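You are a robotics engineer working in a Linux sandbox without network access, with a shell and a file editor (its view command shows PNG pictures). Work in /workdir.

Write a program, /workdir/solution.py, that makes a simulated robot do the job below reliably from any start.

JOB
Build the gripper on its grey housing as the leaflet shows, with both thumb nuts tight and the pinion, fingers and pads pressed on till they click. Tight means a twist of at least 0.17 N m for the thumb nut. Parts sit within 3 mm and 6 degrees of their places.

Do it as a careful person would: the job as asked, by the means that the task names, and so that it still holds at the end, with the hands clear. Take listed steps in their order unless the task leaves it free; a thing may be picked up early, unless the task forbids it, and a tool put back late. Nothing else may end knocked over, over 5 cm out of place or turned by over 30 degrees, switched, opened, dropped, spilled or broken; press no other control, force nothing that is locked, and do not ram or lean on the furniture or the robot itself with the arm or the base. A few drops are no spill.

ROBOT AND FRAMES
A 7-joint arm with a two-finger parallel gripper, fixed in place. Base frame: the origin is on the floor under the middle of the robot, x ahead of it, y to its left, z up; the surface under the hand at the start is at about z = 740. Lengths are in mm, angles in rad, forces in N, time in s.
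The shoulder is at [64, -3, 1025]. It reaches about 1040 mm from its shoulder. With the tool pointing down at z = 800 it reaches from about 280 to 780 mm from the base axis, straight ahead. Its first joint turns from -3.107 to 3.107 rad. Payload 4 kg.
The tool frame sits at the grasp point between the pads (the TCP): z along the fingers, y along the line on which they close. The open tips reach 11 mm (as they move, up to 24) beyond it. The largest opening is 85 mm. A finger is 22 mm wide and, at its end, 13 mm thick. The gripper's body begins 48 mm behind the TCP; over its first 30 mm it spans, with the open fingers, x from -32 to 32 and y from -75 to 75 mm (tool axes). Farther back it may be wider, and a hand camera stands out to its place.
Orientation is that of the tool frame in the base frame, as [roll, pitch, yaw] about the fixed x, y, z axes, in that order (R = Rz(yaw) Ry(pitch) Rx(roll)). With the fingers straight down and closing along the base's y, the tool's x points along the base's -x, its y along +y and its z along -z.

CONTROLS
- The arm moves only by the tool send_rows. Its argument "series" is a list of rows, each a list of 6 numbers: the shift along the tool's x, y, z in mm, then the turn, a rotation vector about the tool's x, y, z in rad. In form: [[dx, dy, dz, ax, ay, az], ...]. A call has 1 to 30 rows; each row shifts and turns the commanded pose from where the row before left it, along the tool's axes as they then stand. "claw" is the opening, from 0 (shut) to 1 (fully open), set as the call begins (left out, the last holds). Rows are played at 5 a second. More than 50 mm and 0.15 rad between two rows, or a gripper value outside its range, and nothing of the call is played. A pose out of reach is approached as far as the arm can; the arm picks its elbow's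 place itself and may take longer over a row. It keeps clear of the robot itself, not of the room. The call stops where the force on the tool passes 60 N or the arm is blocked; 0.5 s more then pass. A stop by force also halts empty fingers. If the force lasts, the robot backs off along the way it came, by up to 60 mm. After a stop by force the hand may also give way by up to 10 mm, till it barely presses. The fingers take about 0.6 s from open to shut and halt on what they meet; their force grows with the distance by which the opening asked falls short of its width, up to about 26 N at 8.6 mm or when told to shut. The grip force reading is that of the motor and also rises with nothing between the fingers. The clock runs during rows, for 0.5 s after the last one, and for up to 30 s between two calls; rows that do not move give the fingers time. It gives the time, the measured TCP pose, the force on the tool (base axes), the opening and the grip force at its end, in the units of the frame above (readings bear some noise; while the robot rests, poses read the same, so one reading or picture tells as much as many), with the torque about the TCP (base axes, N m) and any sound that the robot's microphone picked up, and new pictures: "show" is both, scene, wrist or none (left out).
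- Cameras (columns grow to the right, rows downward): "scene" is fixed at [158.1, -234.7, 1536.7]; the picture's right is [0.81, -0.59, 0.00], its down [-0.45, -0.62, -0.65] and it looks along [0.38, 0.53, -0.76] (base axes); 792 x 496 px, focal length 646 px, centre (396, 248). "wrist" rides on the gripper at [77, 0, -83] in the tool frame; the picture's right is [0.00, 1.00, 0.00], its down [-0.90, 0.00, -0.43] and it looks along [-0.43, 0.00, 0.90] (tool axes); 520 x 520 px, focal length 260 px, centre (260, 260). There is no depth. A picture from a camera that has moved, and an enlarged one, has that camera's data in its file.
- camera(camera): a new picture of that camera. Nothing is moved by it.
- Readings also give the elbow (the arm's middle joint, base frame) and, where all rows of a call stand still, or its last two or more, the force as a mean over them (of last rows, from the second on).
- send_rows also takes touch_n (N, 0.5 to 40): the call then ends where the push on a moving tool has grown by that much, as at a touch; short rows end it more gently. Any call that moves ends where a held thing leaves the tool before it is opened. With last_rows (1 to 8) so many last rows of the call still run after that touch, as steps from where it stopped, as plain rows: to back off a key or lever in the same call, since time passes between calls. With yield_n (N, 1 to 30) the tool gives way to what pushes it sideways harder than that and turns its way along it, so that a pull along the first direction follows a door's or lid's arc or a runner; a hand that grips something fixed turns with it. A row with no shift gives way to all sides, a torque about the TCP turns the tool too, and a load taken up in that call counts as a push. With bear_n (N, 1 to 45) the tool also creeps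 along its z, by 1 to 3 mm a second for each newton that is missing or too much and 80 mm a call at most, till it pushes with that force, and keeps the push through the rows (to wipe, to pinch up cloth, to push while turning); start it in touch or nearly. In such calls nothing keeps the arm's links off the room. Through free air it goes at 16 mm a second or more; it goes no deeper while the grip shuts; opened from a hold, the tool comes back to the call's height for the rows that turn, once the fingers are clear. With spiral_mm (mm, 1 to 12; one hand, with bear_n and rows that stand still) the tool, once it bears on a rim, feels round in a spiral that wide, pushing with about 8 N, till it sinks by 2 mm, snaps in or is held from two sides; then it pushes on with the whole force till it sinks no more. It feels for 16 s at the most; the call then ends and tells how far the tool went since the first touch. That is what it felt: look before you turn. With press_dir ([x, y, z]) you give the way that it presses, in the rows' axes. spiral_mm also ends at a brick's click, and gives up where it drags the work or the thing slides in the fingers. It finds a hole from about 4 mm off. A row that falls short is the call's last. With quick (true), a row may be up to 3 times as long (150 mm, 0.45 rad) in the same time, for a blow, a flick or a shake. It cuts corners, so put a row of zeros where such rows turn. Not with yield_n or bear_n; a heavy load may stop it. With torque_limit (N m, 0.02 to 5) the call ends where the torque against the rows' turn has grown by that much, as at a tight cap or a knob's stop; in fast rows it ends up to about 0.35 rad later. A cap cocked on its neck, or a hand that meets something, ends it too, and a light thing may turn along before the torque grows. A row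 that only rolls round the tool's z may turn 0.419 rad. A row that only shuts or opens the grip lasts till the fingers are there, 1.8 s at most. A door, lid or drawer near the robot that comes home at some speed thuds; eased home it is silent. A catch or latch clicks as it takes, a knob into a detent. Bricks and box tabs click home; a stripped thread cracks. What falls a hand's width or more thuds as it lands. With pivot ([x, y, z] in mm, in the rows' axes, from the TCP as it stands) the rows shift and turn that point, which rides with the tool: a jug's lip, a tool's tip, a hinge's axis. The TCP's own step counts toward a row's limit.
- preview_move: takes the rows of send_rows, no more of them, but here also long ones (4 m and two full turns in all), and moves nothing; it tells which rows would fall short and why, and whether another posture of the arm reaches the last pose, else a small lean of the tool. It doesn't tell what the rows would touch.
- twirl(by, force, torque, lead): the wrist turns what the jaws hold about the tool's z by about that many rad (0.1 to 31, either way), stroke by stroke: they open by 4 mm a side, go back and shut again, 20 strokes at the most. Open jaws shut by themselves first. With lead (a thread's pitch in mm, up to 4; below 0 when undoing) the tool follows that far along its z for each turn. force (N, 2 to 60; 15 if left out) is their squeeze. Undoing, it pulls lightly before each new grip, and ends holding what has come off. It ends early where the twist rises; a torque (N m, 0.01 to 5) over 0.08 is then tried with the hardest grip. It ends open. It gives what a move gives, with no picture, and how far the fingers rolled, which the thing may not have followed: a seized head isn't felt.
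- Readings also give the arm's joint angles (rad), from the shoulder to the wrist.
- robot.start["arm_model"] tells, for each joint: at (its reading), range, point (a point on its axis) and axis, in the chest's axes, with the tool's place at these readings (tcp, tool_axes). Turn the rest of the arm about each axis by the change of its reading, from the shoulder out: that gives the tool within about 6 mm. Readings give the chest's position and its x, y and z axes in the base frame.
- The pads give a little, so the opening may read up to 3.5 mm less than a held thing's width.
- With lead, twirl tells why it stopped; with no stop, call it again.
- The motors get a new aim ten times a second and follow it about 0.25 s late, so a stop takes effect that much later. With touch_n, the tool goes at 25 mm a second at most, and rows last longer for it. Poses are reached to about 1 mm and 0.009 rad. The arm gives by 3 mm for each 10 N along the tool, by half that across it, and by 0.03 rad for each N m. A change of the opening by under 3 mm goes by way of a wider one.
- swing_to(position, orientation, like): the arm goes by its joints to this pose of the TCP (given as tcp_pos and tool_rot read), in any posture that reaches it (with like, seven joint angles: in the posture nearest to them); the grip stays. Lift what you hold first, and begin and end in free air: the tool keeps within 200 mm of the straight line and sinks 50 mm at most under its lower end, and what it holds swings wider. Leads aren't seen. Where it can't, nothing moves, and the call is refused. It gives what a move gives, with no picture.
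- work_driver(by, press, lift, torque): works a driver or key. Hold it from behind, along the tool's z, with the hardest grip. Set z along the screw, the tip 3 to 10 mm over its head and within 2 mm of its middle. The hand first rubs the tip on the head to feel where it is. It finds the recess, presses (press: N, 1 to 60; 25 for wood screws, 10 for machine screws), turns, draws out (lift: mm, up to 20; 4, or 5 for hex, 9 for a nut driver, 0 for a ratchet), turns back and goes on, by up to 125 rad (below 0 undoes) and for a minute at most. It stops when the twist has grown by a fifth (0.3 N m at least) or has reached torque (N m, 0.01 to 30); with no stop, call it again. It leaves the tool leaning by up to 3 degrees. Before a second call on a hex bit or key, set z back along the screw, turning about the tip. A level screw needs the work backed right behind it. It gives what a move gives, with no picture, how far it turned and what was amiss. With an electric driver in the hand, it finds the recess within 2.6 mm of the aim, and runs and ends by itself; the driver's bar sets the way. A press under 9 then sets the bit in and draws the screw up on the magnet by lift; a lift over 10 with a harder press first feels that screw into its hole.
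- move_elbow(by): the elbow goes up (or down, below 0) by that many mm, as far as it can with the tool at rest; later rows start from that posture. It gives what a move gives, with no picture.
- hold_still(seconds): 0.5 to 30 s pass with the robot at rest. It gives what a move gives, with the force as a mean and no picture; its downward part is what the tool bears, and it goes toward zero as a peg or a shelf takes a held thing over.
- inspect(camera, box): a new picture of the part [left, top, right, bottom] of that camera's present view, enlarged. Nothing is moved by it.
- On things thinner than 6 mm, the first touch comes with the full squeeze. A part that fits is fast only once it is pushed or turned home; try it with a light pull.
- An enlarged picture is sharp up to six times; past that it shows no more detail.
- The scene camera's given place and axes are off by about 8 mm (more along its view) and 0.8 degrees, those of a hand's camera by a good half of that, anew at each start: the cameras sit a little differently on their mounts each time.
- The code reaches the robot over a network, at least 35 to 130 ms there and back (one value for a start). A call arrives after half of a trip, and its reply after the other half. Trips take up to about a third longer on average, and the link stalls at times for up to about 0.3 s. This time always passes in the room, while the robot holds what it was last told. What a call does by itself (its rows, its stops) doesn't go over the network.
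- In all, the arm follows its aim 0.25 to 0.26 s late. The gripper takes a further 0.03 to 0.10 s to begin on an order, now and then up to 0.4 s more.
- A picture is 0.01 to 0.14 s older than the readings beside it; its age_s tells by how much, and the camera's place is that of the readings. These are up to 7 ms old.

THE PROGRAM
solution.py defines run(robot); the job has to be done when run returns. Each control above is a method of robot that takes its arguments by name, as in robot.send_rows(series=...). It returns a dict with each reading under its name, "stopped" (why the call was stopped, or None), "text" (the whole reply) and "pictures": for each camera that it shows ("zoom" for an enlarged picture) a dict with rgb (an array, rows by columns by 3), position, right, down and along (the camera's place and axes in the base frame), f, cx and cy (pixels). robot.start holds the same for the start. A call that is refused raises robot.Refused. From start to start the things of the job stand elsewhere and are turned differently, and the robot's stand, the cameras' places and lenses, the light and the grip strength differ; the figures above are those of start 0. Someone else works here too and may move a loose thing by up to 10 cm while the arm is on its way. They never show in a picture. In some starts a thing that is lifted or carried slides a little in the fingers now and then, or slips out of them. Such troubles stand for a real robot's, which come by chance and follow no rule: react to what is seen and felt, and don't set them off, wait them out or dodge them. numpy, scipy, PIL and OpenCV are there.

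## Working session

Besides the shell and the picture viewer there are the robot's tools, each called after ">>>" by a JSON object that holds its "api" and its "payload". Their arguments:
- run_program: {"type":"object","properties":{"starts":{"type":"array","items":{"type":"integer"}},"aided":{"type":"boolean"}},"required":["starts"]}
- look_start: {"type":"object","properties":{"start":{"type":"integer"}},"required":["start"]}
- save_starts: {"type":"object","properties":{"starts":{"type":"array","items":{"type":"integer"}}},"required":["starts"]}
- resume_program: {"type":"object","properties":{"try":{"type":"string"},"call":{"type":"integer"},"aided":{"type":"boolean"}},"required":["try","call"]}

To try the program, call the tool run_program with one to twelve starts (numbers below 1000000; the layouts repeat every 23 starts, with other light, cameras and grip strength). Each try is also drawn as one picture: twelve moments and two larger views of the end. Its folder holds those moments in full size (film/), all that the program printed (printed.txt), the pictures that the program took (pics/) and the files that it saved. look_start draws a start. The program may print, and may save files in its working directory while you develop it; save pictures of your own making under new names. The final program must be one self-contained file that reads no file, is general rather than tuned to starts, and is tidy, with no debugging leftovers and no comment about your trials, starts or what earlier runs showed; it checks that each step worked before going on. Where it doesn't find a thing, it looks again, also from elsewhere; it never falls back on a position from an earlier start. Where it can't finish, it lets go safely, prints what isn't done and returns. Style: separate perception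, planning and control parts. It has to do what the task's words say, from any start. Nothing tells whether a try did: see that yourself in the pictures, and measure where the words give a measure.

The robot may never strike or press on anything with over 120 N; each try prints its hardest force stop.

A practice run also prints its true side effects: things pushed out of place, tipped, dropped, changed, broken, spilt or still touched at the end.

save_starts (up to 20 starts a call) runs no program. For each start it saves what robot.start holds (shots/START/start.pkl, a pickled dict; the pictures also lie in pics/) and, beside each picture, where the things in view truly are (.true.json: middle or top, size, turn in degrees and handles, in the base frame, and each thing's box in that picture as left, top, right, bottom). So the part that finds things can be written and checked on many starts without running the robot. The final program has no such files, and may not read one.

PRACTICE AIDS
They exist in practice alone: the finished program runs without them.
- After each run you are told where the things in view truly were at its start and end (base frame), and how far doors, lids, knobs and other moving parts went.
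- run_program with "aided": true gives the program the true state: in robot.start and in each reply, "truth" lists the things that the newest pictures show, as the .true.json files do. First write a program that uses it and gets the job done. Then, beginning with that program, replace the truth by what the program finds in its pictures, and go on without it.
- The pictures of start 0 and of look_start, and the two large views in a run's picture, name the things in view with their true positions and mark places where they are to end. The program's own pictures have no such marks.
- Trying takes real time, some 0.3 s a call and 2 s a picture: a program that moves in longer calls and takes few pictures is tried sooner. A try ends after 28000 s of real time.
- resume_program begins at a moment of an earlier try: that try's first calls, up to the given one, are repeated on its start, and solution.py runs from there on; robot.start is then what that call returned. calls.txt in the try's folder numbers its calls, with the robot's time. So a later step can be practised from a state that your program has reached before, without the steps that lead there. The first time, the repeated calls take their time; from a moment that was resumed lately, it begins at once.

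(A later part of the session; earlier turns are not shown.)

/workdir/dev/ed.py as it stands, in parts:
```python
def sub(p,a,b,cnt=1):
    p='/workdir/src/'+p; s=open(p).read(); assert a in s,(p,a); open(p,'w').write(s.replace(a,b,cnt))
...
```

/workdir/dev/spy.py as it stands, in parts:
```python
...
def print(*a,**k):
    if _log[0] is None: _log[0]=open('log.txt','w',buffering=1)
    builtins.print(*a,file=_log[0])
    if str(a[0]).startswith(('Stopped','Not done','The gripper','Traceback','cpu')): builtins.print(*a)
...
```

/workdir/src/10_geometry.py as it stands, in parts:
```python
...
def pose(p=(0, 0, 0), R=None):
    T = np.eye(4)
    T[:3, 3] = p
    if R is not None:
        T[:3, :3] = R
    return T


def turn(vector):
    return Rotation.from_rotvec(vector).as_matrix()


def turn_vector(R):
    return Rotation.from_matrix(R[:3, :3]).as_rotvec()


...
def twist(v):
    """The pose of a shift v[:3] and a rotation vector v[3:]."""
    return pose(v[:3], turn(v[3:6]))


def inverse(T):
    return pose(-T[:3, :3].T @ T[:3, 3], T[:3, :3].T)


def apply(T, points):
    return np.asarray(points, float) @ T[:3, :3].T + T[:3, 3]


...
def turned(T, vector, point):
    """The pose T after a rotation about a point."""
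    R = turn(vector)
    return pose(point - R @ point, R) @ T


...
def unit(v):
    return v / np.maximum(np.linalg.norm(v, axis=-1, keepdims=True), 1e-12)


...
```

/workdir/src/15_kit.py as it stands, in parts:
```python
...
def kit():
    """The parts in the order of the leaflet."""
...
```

```bash
cd /workdir/dev; for f in build.sh spy.py drops.py tfall.py tplan.py states.py lib.py ed.py log.sh mont.py; do echo "=== $f"; cat $f; done
```

```text
=== build.sh
#!/bin/bash
# build.sh        -> final file;  build.sh dev [extra.py] -> with logging
cd /workdir
if [ "$1" = dev ]; then cat src/*.py dev/spy.py ${2:+dev/$2} > solution.py; else cat src/*.py > solution.py; fi
python3 -m py_compile solution.py && python3 -m pyflakes solution.py 2>/dev/null; wc -l solution.py
=== spy.py


# ---- development logging ----
import pickle, time, traceback, gzip, builtins
_log=[None]
def print(*a,**k):
    if _log[0] is None: _log[0]=open('log.txt','w',buffering=1)
    builtins.print(*a,file=_log[0])
    if str(a[0]).startswith(('Stopped','Not done','The gripper','Traceback','cpu')): builtins.print(*a)
class Collected(BaseException): pass
CPU_LIMIT=900
def _guard(*a):
    if time.process_time()>CPU_LIMIT: print('Stopped: CPU GUARD'); raise SystemExit
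def P6(T): return np.round(T[:3,3],2).tolist(),np.round(turn_vector(T),3).tolist()
class Spy:
    def __init__(s,r): s.r=r; s.start=r.start; s.Refused=r.Refused; s.n=0; s.t=0
    def __getattr__(s,k):
        f=getattr(s.r,k)
        def g(**a):
            try: d=f(**a)
            except s.r.Refused as e:
                s.n+=1; print('  REFUSED',k,e,{x:y for x,y in a.items() if x!='series'}); raise
            s.n+=1
            if k in('send_rows','swing_to','twirl','hold_still'):
                known=('time_s','tcp_pos','tool_rot','force','ft_torque','opening','finger_force','joint angles','elbow','chest','mean force','joints allow','force stops','stops so far')
                extra=[l[:75].replace('the force on the tool changed by as much as was asked','TOUCH') for l in d['text'].split('\n') if not l.startswith(known)]
                o=' '.join(f'{x}={y:.3g}' for x,y in a.items() if x not in('series','like','position','orientation'))
                q=d['joint angles']
                print(f"    #{s.n} {k[:5]}{len(a.get('series',[])) or ''} {o or ''} t={d['time_s']:.0f} p={d['tcp_pos']} F={d.get('mean force',d['force'])} M={d['ft_torque'][2]} o={d['opening']} j3={q[2]:.2f} j7={q[6]:.2f}",*extra)
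                s.t=d['time_s']
            return d
        return g
def draw(v,shape,T,gain=1.3,im=None):
    e=EdgeScan(v,shape,T,1)
    if im is None: im=np.clip(v.rgb*gain,0,255).astype(np.uint8).copy()
    o,w=e.match(np.zeros(len(e.points)),.3)
    for p,a,b in zip(e.pixels,o,w): cv2.circle(im,tuple(np.rint(p*16).astype(int).tolist()),14,(255,255,0) if b>0.3 and abs(a)<max(.9,.35*e.scale) else (255,0,255),-1,cv2.LINE_AA,4)
    return im
_n=[0]; _fits=[]; _A=[None]
def show(name,im):
    _n[0]+=1; name=f'd{_n[0]:03d}_{name}'.replace(' ','_'); cv2.imwrite(name+'.jpg',im[...,::-1]); return name
def FS(f): return 'None' if f is None else f'{f.share:.2f}/{f.outline_share:.2f}/{f.shown:.2f}'
_fit_pose=fit_pose
def fit_pose(views,shape,T,*a,**k):
    f=_fit_pose(views,shape,T,*a,**k); _fits.append((views,shape,T,f)); return f
def hook(cls,name,after=None,before=None):
    f=getattr(cls,name)
    @functools.wraps(f)
    def g(self,*a,**k):
        if before: before(self,*a)
        n=len(_fits); t=time.process_time(); r=f(self,*a,**k)
        if after: after(self,r,_fits[n:],time.process_time()-t,*a)
        return r
    setattr(cls,name,g)
def pic(tag,part,fits,T=None):
    fits=[x for x in fits if x[3]]
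    if not fits: return ''
    vs,sh,T0,f=max(fits,key=lambda x:x[3].merit)
    return show(tag+'_'+part.name[:11],np.hstack([draw(v,sh,f.T if T is None else T) for v in vs]))
hook(Scene,'_tell_pose',lambda s,r,fits,t,part,*g:print(f'  tell {part.name} {FS(r)} n={len(fits)} {t:.1f}s',r and (np.round(apply(r.T,part.shape.middle),1).tolist(),round(np.degrees(yaw_of(r.T))),round(np.degrees(tilt_of(r.T)))),[round(x[3].merit) for x in fits if x[3]],pic('tell',part,fits)))
hook(Scene,'confirm',lambda s,r,fits,t,part:print(f'  confirm {part.name} {FS(fits[0][3])}',fits[0][3] and P6(inverse(fits[0][2])@fits[0][3].T),pic('confirm',part,fits)))
hook(Scene,'in_hand',lambda s,r,fits,t,part,G,tool:print(f'  inhand {part.name}',[(FS(x[3]),x[3] and np.round((inverse(tool)@x[3].T-G)[:3,3],2).tolist(),x[3] and np.round(turn_vector(inverse(tool)@x[3].T@inverse(G)),3).tolist()) for x in fits],pic('hand',part,fits,None if r is None else tool@r)))
hook(Scene,'on_seat',lambda s,r,fits,t,part,views:print(f'  onseat {part.name} {FS(fits[0][3])} views={len(views)} off',np.round(apply(s.error(part),apply(part.seat,part.shape.middle))-apply(part.seat,part.shape.middle),2).tolist(),np.round(np.degrees(turn_vector(s.error(part))),1).tolist(),pic('seat',part,fits)))
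hook(Scene,'look_round',lambda s,r,fits,t,*a:print(f'  looked {t:.1f}s unsure:',[p.name for p in s.parts if not p.sure]))
hook(Scene,'settle_housing',lambda s,r,fits,t,shots,m:print(f'  housing {t:.1f}s',P6(s.H),r is not None and P6(inverse(m)@r),[round(float(Fit(s.H,[EdgeScan(v,HOUSING,s.H,1)]).share),2) for v,_ in shots]))
hook(Planner,'fitting',lambda s,r,fits,t,part,T:T is part.T and print(f'  fitting {part.name} {t:.1f}s',r and (r[0].width,round(r[0].opening),round(r[0].approach),round(float(r[0].cost),2),np.round(r[0].escape).tolist())))
hook(Planner,'shifting',lambda s,r,fits,t,part,*a:print(f'  shifting {part.name} {t:.1f}s',r and (r[0].width,round(r[0].opening),round(float(r[0].cost),2),'tilt',round(180-np.degrees(tilt_of(part.T@inverse(r[0].before)))),round(180-np.degrees(tilt_of(r[1]@inverse(r[0].G)))),'esc',np.round(r[0].escape).tolist(),P6(r[1]))))
def _state(s):
    return dict(H=s.scene.H,mount=s.arm.mount,terrain=(s.scene.terrain.frame,np.packbits(s.scene.terrain.bare),s.scene.terrain.heights.astype(np.uint16)),parts=[(p.T,p.sure,p.placed,p.done) for p in s.scene.parts],chest=s.robot.start['chest position'],aim=s.arm.aim,model=s.robot.start['arm_model'],lens={k:v for k,v in s.robot.start['pictures']['wrist'].items() if k!='rgb'})
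def _adv(s,part):
    print(f'== {part.name} (call {s.robot.n}, t={s.robot.t:.0f}, cpu {time.process_time():.0f})'); pickle.dump(_state(s),gzip.open(f'state{s.robot.n:04d}.pkl.gz','wb'))
hook(Assembler,'fetch',before=_adv)
hook(Assembler,'finish',before=_adv)
hook(Assembler,'shift',before=lambda s,part,*a:_adv(s,part))
hook(Assembler,'insert',lambda s,r,fits,t,part,seat:print('  insert',r,P6(inverse(seat)@s.arm.T@s.load.G),s.arm.sounds))
hook(Assembler,'survey',lambda s,*a:show('terrain',np.dstack([s.scene.terrain.heights*.85,s.scene.terrain.bare*200,0*s.scene.terrain.bare]).astype(np.uint8)))
_views=[]
def _keep(s,v,fits,t,*a):
    _views.append(dict(call=s.robot.n,camera=v.camera,tool=s.T,opening=s.opening,f=v.f,cx=v.centre[0]+.5,cy=v.centre[1]+.5)); pickle.dump(_views,open('views.pkl','wb'))
hook(Arm,'picture',_keep)
hook(Planner,'holds',before=_guard); hook(Scene,'look_round',before=_guard)
_run=run; _wrap=Spy
def run(robot):
    try: _run(_wrap(robot))
    except (Collected,SystemExit): pass
    except Exception: print(traceback.format_exc())
    print('cpu',round(time.process_time()))
=== drops.py

# ---- harness: let go of the part at a random moment of the carry ----
DROP=dict(mode='collect',p=0.0,tmin=5.5,tmax=12.5,repeat=3)
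_TCP=[[311.6, 338.0, 1077.2], [435.4, 41.4, 1050.0], [441.5, 129.4, 1073.5], [533.0, -105.4, 1025.5], [250.5, 385.6, 1077.3], [514.6, 70.8, 1030.8], [454.2, 72.6, 1026.3], [300.3, -381.8, 1068.2], [205.9, 411.2, 1046.0], [424.2, 31.1, 1073.8], [470.5, 271.8, 1077.9], [150.0, 344.9, 1103.0], [452.2, 82.5, 1073.1], [312.1, 337.7, 1036.2], [418.4, 190.5, 1040.0], [183.4, 421.5, 1037.2], [257.1, -381.0, 1086.3], [400.4, 139.0, 1035.4], [329.6, 320.7, 1103.8], [459.3, 0.9, 1029.3], [454.7, 51.4, 1080.1], [67.2, 370.2, 1086.3], [480.1, 254.7, 1037.2]]
def _layout(D): return int(np.linalg.norm(np.array(_TCP)-D.start['tcp_pos'],axis=1).argmin())
DROP['target']=lambda D:_layout(D)%11
class Dropper:
    def __init__(s,r):
        s.r=r; s.start=r.start; s.Refused=r.Refused; s.at=None; s.target=None; s.dropped=False; s.t=0; s.o=85; s.truth=[]
        s.rng=np.random.default_rng(int(abs(r.start['tcp_pos'][0]*10+r.start['tcp_pos'][1]*1000))+DROP.get('seed',0))
    def __getattr__(s,k):
        f=getattr(s.r,k)
        def g(**a):
            if s.at is not None and k in('send_rows','swing_to') and 'claw' not in a:
                rows=a.get('series',[]); need=int((s.at-s.t)*5)
                if need<len(rows) or need<=0:
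                    s.at=None; i=max(0,need); b={x:y for x,y in a.items() if x=='touch_n'}
                    if i and rows: d=f(series=rows[:i],**b)
                    s.r.send_rows(series=rows[i:i+3] if rows and not b else [STILL],claw=min(1,(s.o+5)/85)); d=s.r.send_rows(series=[STILL]); 
                    d=dict(s.r.send_rows(series=[STILL],claw=0) if 0 else d); d['stopped']='the held thing left the tool (HARNESS)'; print('  HARNESS drop at',d['tcp_pos']); s.dropped=True
                    s.t=d['time_s']; return d
            d=f(**a); s.t=d.get('time_s',s.t); s.o=d.get('opening',s.o)
            if d.get('truth') and k in('camera','inspect'): s.truth=d['truth']
            return d
        return g
_TN={'servo':'servo','pinion':'pinion','rack':'toothed rack','cover':'slotted cover','nut':'thumb nut','finger':'gripper finger','sensor':'sensor pad','rubber':'rubber pad'}
_cnt={}
def _arm_drop(s,r,fits,t,part,grasp):
    D=s.robot.r; k=s.scene.parts.index(part); n=_cnt.get(k,0)
    if D.target is None: D.target=DROP['target'](D) if 'target' in DROP else int(D.rng.integers(11)); print('  HARNESS target',D.target)
    if (k==D.target and n<DROP['repeat']) or (n==0 and D.rng.random()<DROP['p']):
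        _cnt[k]=n+1; D.at=D.t+D.rng.uniform(DROP['tmin'],DROP['tmax'])-1.5
hook(Assembler,'pick',_arm_drop)
def _disarm(s,*a): s.robot.r.at=None
hook(Assembler,'release',before=_disarm)
hook(Assembler,'insert',before=_disarm)
def _vrec(a,v): return dict(rgb=cv2.imencode('.png',v.rgb)[1],camera=v.camera,tool=a.T,opening=a.opening,f=v.f,cx=v.centre[0]+.5,cy=v.centre[1]+.5)
def _collect(s,part):
    D=s.robot.r
    if not (D.dropped or getattr(part,'real',0)) or part.placed: return
    part.real=0
    D.dropped=False
    if DROP['mode']!='collect': return
    name=[v for k,v in _TN.items() if k in part.name][0]; sc=s.scene; a=s.arm; wide=[]; close=[]; T=[]
    others=[p for p in sc.known(part) if [v for k,v in _TN.items() if k in p.name][0]==name]
    for yaw in (0,1.6,-1.6):
        if s.look_from(apply(sc.H,CHANNEL_Z*Z) if yaw else (part.place*LEVEL+Z*sc.bench),Outlook(np.pi+yaw,280 if yaw else 380,(-0.3,0,1) if yaw else (-.1,0,1))):
            wide.append(_vrec(a,a.picture())); T+=[x for x in D.truth if x['name']==name and all(np.linalg.norm(np.array(x['centre'])-o.place)>6 for o in others)]
    print('  HARNESS truth',part.name,T[:1],T and np.round(apply(inverse(sc.H),T[0]['centre'])))
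    if not T: raise Collected
    c=np.array(T[0]['centre'],float)
    if np.linalg.norm(apply(inverse(sc.H),c)[:2]/(150,100))<1.4:
        for w in [Outlook(np.pi,230,(0,0,1))]+[Outlook(np.pi+y,210,(-0.42,0,1),) for y in (0,1.57,-1.57,2.7)]:
            if s.look_from(c,w): close.append(_vrec(a,a.picture(c+(part.shape.radius+15)*np.vstack([np.eye(3),-np.eye(3)]))))
    pickle.dump(dict(state=_state(s),k=sc.parts.index(part),truth=T[0],wide=wide,close=close),gzip.open(f'drop{s.robot.n:04d}.pkl.gz','wb'))
    if T[0]['foot_top_z'][0]>742 or T[0]['tilt']>5 or _cnt.get(D.target,0)>=DROP['repeat']: raise Collected
hook(Assembler,'fetch',before=_collect)
hook(Assembler,'lose_load',before=lambda s:s.load and setattr(s.load.part,'real',1))
def _stop(s,r,fits,t,part):
    if DROP['mode']=='collect' and s.scene.parts.index(part)==getattr(s.robot.r,'target',-1): raise Collected
hook(Assembler,'finish',_stop)
_wrap=lambda r:Spy(Dropper(r))
=== tfall.py
from lib import *
def unpack_state(st):
    sc=Scene(None); sc.H=st['H']; sc.terrain=Terrain(st['terrain'][0])
    sc.terrain.bare=np.unpackbits(st['terrain'][1])[:361*361].reshape(361,361); sc.terrain.heights=st['terrain'][2].astype(float)
    for p,x in zip(sc.parts,st['parts']): p.T,p.sure,p.placed,p.done=x[:4]
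    return sc,Planner(Kinematics({'arm_model':st['model'],'chest position':st['chest']}),sc)
def mk(r):
    r=dict(r); r['rgb']=cv2.imdecode(r['rgb'],1); return View(r,r['camera'],[(hand_model(round(r['opening']))[0],r['tool'])])
if __name__=='__main__':
  ims=[]
  for f in sys.argv[1:]:
    d=pickle.load(gzip.open(f)); sc,pl=unpack_state(d['state']); part=sc.parts[d['k']]; c=np.array(d['truth']['centre'],float); part.tumbled=True
    for w in d['wide']:
        sc.camera=lambda *a:mk(w); print('  suspects',[np.round(p-c).tolist() for p in sc.suspects(part)])
    views=[mk(r) for r in d['close']]; views=[views[i] for i in (0,1,2,3)]
    for v in views: v.screens+=sc.screens(sc.known(part))
    part.T=None; seat=part.seat; part.seat=shifted(seat,1000*Z) if 'NOSEAT' in __import__('os').environ else seat
    t=time.time(); ok=sc.identify(part,c+(8,-6,10),views)
    fit=ok and Fit(part.T,[EdgeScan(v,part.shape,part.T,1) for v in views])
    print(f,part.name,ok,f'{time.time()-t:.0f}s',ok and (FS(fit),np.round(part.place-c,1),round(np.degrees(tilt_of(part.T))),d['truth']['tilt'],part.tumbled),flush=True)
    if ok: ims.append(np.hstack([cv2.resize(draw(v,part.shape,part.T),(300,300),interpolation=cv2.INTER_AREA) for v in views]))
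  cv2.imwrite('/workdir/pics/a.png',np.vstack(ims)[...,::-1])
=== tplan.py
from states import *
def fix(i,sc,t):
    if i==18: sc.parts[0].T=flat_pose(776,188,sc.bench,np.radians(75))
    if i==12: sc.parts[6].T=flat_pose(293,-197,sc.bench,0); sc.parts[6].sure=True
def shift(sc,pl,part,waiting=()):
    t1=time.time(); g=pl.shifting(part,waiting); b=pl.blocker(part,g,waiting)
    if b: return f'<{part.name[:9]} blocked ({g and round(g.grasp.cost,1)})>'+shift(sc,pl,b,waiting+(part,))
    s=f'[{part.name[:9]} r={np.linalg.norm((part.place-pl.kinematics.shoulder)[:2]):.0f} '
    if g:
        n=inverse(g.grasp.before)@g.grasp.G
        s+=f'tilt{round(180-np.degrees(tilt_of(part.T@inverse(g[0].G))))} w{g[0].width} o{g[0].opening:.0f} c{g[0].cost:.1f}'+(f' nudge{distance(n,np.eye(4)):.0f}/{yaw_of(n):.2f}' if not is_near(n,np.eye(4),.1,.01) else ''); s+=f" esc{np.linalg.norm(g[0].escape):.0f}"*bool(g[0].escape.any()); part.T=g.end
    else: s+='NONE'
    return s+f' {time.time()-t1:.0f}s]'
if __name__=='__main__':
  for i in map(int,sys.argv[1:]):
    sc,pl,st,t,D=surveyed(i); fix(i,sc,t); out=[]; t0=time.time()
    for part in pl.hemmed_in(): out.append('early'+shift(sc,pl,part))
    for part in sc.parts:
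        for k in range(4):
            f=pl.fitting(part,part.T)
            if f: break
            out.append(shift(sc,pl,part))
            if 'NONE' in out[-1]: break
        if not f or f[0].cost>3.5 or f[0].escape.any(): out.append(f'{part.name[:9]} '+(f'{f[0].width:.0f}/{f[0].cost:.1f} e{np.linalg.norm(f[0].escape):.0f}' if f else 'FAIL'))
        part.T=sc.H@part.seat; part.placed=part.sure=True
    print(i,f'{time.time()-t0:.0f}s',' '.join(out),flush=True)
=== states.py
from lib import *
import os
def surveyed(i):
    D=sorted(glob.glob(f'/workdir/runs/0[12][0-9]_start{i}'))
    D=[d for d in D if int(d.split('/')[-1][:3]) in (19,20,21,22) and glob.glob(d+'/state*')][0]
    n=int(sorted(glob.glob(D+'/state*'))[0][-11:-7]); R=D.split('/')[-1]
    st=pickle.load(gzip.open(f'{D}/state{n:04d}.pkl.gz')); sc=Scene(None); sc.H=st['H']; sc.terrain=Terrain(st['terrain'][0])
    sc.terrain.bare=np.unpackbits(st['terrain'][1])[:361*361].reshape(361,361); sc.terrain.heights=st['terrain'][2].astype(float)
    for p,x in zip(sc.parts,st['parts']): p.T,p.sure,p.placed,p.done=x
    d,t=load(i)
    return sc,Planner(Kinematics(d),sc),st,t,D
if __name__=='__main__':
  for i in range(23):
    sc,pl,st,t,D=surveyed(i); out=[]
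    C=np.array([x['centre'] for x in t],float)
    for p in sc.parts:
        if p.T is None: out.append(p.name+' MISSING'); continue
        e=np.linalg.norm(C[:,:2]-p.place[:2],axis=1).min()
        if e>2.5: out.append(f'{p.name} off {e:.1f} at {np.round(p.place)}')
    print(i,np.round(sc.H[:3,3],1),round(np.degrees(yaw_of(sc.H)),1),'sh',np.round(pl.kinematics.shoulder),'r',round(np.linalg.norm((sc.H[:3,3]-pl.kinematics.shoulder)[:2])),out)
=== lib.py
import glob,json,pickle,sys,time,gzip
for f in sorted(glob.glob('/workdir/src/*.py')): exec(compile(open(f).read(),f,'exec'))
_s=open('/workdir/dev/spy.py').read(); exec(_s[_s.index('def P6'):_s.index('_n=[0]')])
def FS(f): return 'None' if f is None else f'{f.share:.2f}/{f.outline_share:.2f}/{f.shown:.2f}'
sys.path.insert(0,'/workdir/dev')
from mont import mont
def load(i):
    d=pickle.load(open(f'/workdir/shots/{i}/start.pkl','rb'))
    t={}
    for c in('scene','wrist'):
        for x in json.load(open(f'/workdir/shots/{i}/pics/000_{c}.true.json'))['things']:
            t.setdefault((x['name'],*x['centre']),x)[c]=x.get('box')
    return d,list(t.values())
from PIL import Image
def runviews(R,mount=None):
    out=[]; m0=None
    for j in sorted(glob.glob(f'/workdir/runs/{R}*/pics/*.json')):
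        if 'true' in j: continue
        p=json.load(open(j)); p['rgb']=np.array(Image.open(j[:-4]+'png').convert('RGB')); v=View(p,stated_camera(p)); v.name=j.split('/')[-1]; out.append(v)
    return out

def rundir(R): return sorted(glob.glob(f'/workdir/runs/{R}*'))[-1]+'/'
def myviews(R):
    """call number -> View with the calibrated camera"""
    D=rundir(R); recs=pickle.load(open(D+'views.pkl','rb')); files=sorted((f for f in glob.glob(D+'pics/*.png') if not f.split('/')[-1].startswith('000')),key=lambda f:int(f.split('/')[-1].split('_')[0]))
    out={}
    for r,f in zip(recs,files[len(files)-len(recs):]):
        r['rgb']=np.array(Image.open(f).convert('RGB')); v=View(r,r['camera'],[(hand_model(round(r['opening']))[0],r['tool'])]); v.tool=r['tool']; v.file=f; out[r['call']]=v
    return out
def mystate(R,n):
    st=pickle.load(gzip.open(rundir(R)+f'state{n:04d}.pkl.gz')); sc=Scene(None); sc.H=st['H']; sc.terrain=Terrain(st['terrain'][0])
    sc.terrain.bare=np.unpackbits(st['terrain'][1])[:361*361].reshape(361,361); sc.terrain.heights=st['terrain'][2].astype(float)
    for p,x in zip(sc.parts,st['parts']): p.T,p.sure,p.placed,p.done=x
    return sc,Planner(Kinematics({'arm_model':st['model'],'chest position':st.get('chest',[0,0,1024.6])}),sc),st
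=== ed.py
def sub(p,a,b,cnt=1):
    p='/workdir/src/'+p; s=open(p).read(); assert a in s,(p,a); open(p,'w').write(s.replace(a,b,cnt))
def between(p,a,b,new):
    p='/workdir/src/'+p; s=open(p).read(); i=s.index(a); j=s.index(b,i) if b else len(s); open(p,'w').write(s[:i]+new+s[j:])
G,K,V,F,S,P,A,J='10_geometry.py 15_kit.py 20_view.py 30_find.py 35_scene.py 38_plan.py 40_arm.py 50_job.py'.split()
=== log.sh
#!/bin/bash
# log.sh RUN [all] : compact log
R=$(ls -d /workdir/runs/$1* | tail -1)
if [ "$2" = all ]; then cut -c1-210 $R/log.txt; else grep -vE "^    #.*(swing|claw=|send_[0-9]+  t=|touch_n=8|touch_n=5 ).*j7=[-0-9.]+$" $R/log.txt | grep -vE "looked .*\[\]" | cut -c1-200; fi
=== mont.py
import sys,glob
from PIL import Image
def mont(files,out,cols=3,size=None):
    import os
    if os.path.exists(out): os.remove(out)
    ims=[Image.open(f).convert('RGB') if isinstance(f,str) else Image.fromarray(f) for f in files]
    if size: ims=[i.resize((size,int(size*i.size[1]/i.size[0])),Image.LANCZOS) for i in ims]
    w=max(i.size[0] for i in ims);h=max(i.size[1] for i in ims)
    W=Image.new('RGB',(w*cols,h*((len(ims)+cols-1)//cols)))
    for j,x in enumerate(ims): W.paste(x,((j%cols)*w,(j//cols)*h))
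    W.save(out); print(W.size)
if __name__=='__main__':
    mont(sys.argv[3:],'/workdir/pics/m0.png',int(sys.argv[1]),int(sys.argv[2]) or None)
```

```bash
cd /workdir/dev; cp -r ../src old/src_026; cat > /tmp/e.py <<'EOF'
from ed import *
sub(G,'''    return Rotation.from_rotvec(vector).as_matrix()
''','''    return cv2.Rodrigues(np.array(vector, float))[0]
''')
EOF
PYTHONPATH=. python3 /tmp/e.py; cat > /tmp/t.py <<'EOF'
from lib import *
import timeit, scipy
print(scipy.__version__, np.__version__, cv2.__version__)
v=np.array([.1,.2,.3]); T=twist(np.r_[v,v])
for s in ['turn(v)','np.cross(v,X)','unit(v)','pose(v,T[:3,:3])','inverse(T)','apply(T,v)','turned(T,v,v)','turn_vector(T)','np.clip(0.3,0,1)','np.linalg.norm(v)']:
    print(s,round(timeit.timeit(s,globals=globals(),number=2000)/2000*1e6,1))
print(np.abs(turn(v*1e-7)-Rotation.from_rotvec(v*1e-7).as_matrix()).max())
for p in kit():
    t=np.degrees(np.arccos(-p.sides[:,2])).round()
    print(p.name,round(p.shape.radius),len(p.points),len(p.grips),{a:int((t==a).sum()) for a in set(t.tolist())}, p.shape.mass_centre.round(1))
print(kit()[2].sides.round(2)); print(kit()[7].sides.round(2)); print(kit()[0].sides.round(2))
EOF
PYTHONPATH=. python3 /tmp/t.py; grep -n "rests" -B2 -A3 old/src_024/15_kit.py old/src_024/10_geometry.py | head -60
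```

```text
old/src_024/15_kit.py-108-        self.mate, self.follows = seat[:3, 3] + entry * Z if mate is None else mate, follows
old/src_024/15_kit.py-109-        self.points = np.vstack([s.surface(6.0) for s in shape.solids])
old/src_024/15_kit.py:110:        self.rests = self._resting_poses(reversible)
old/src_024/15_kit.py-111-        self.T, self.sure, self.placed, self.done = None, False, False, False
old/src_024/15_kit.py-112-        self.doubts, self.mishaps = [], []
old/src_024/15_kit.py-113-Traceback (most recent call last):
  File "/tmp/t.py", line 1, in <module>
    from lib import *
  File "/workdir/dev/lib.py", line 2, in <module>
    for f in sorted(glob.glob('/workdir/src/*.py')): exec(compile(open(f).read(),f,'exec'))
                                                     ~~~~^^^^^^^^^^^^^^^^^^^^^^^^^^^^^^^^^^
  File "/workdir/src/10_geometry.py", line 12, in <module>
    import cv2
ModuleNotFoundError: No module named 'cv2'
```

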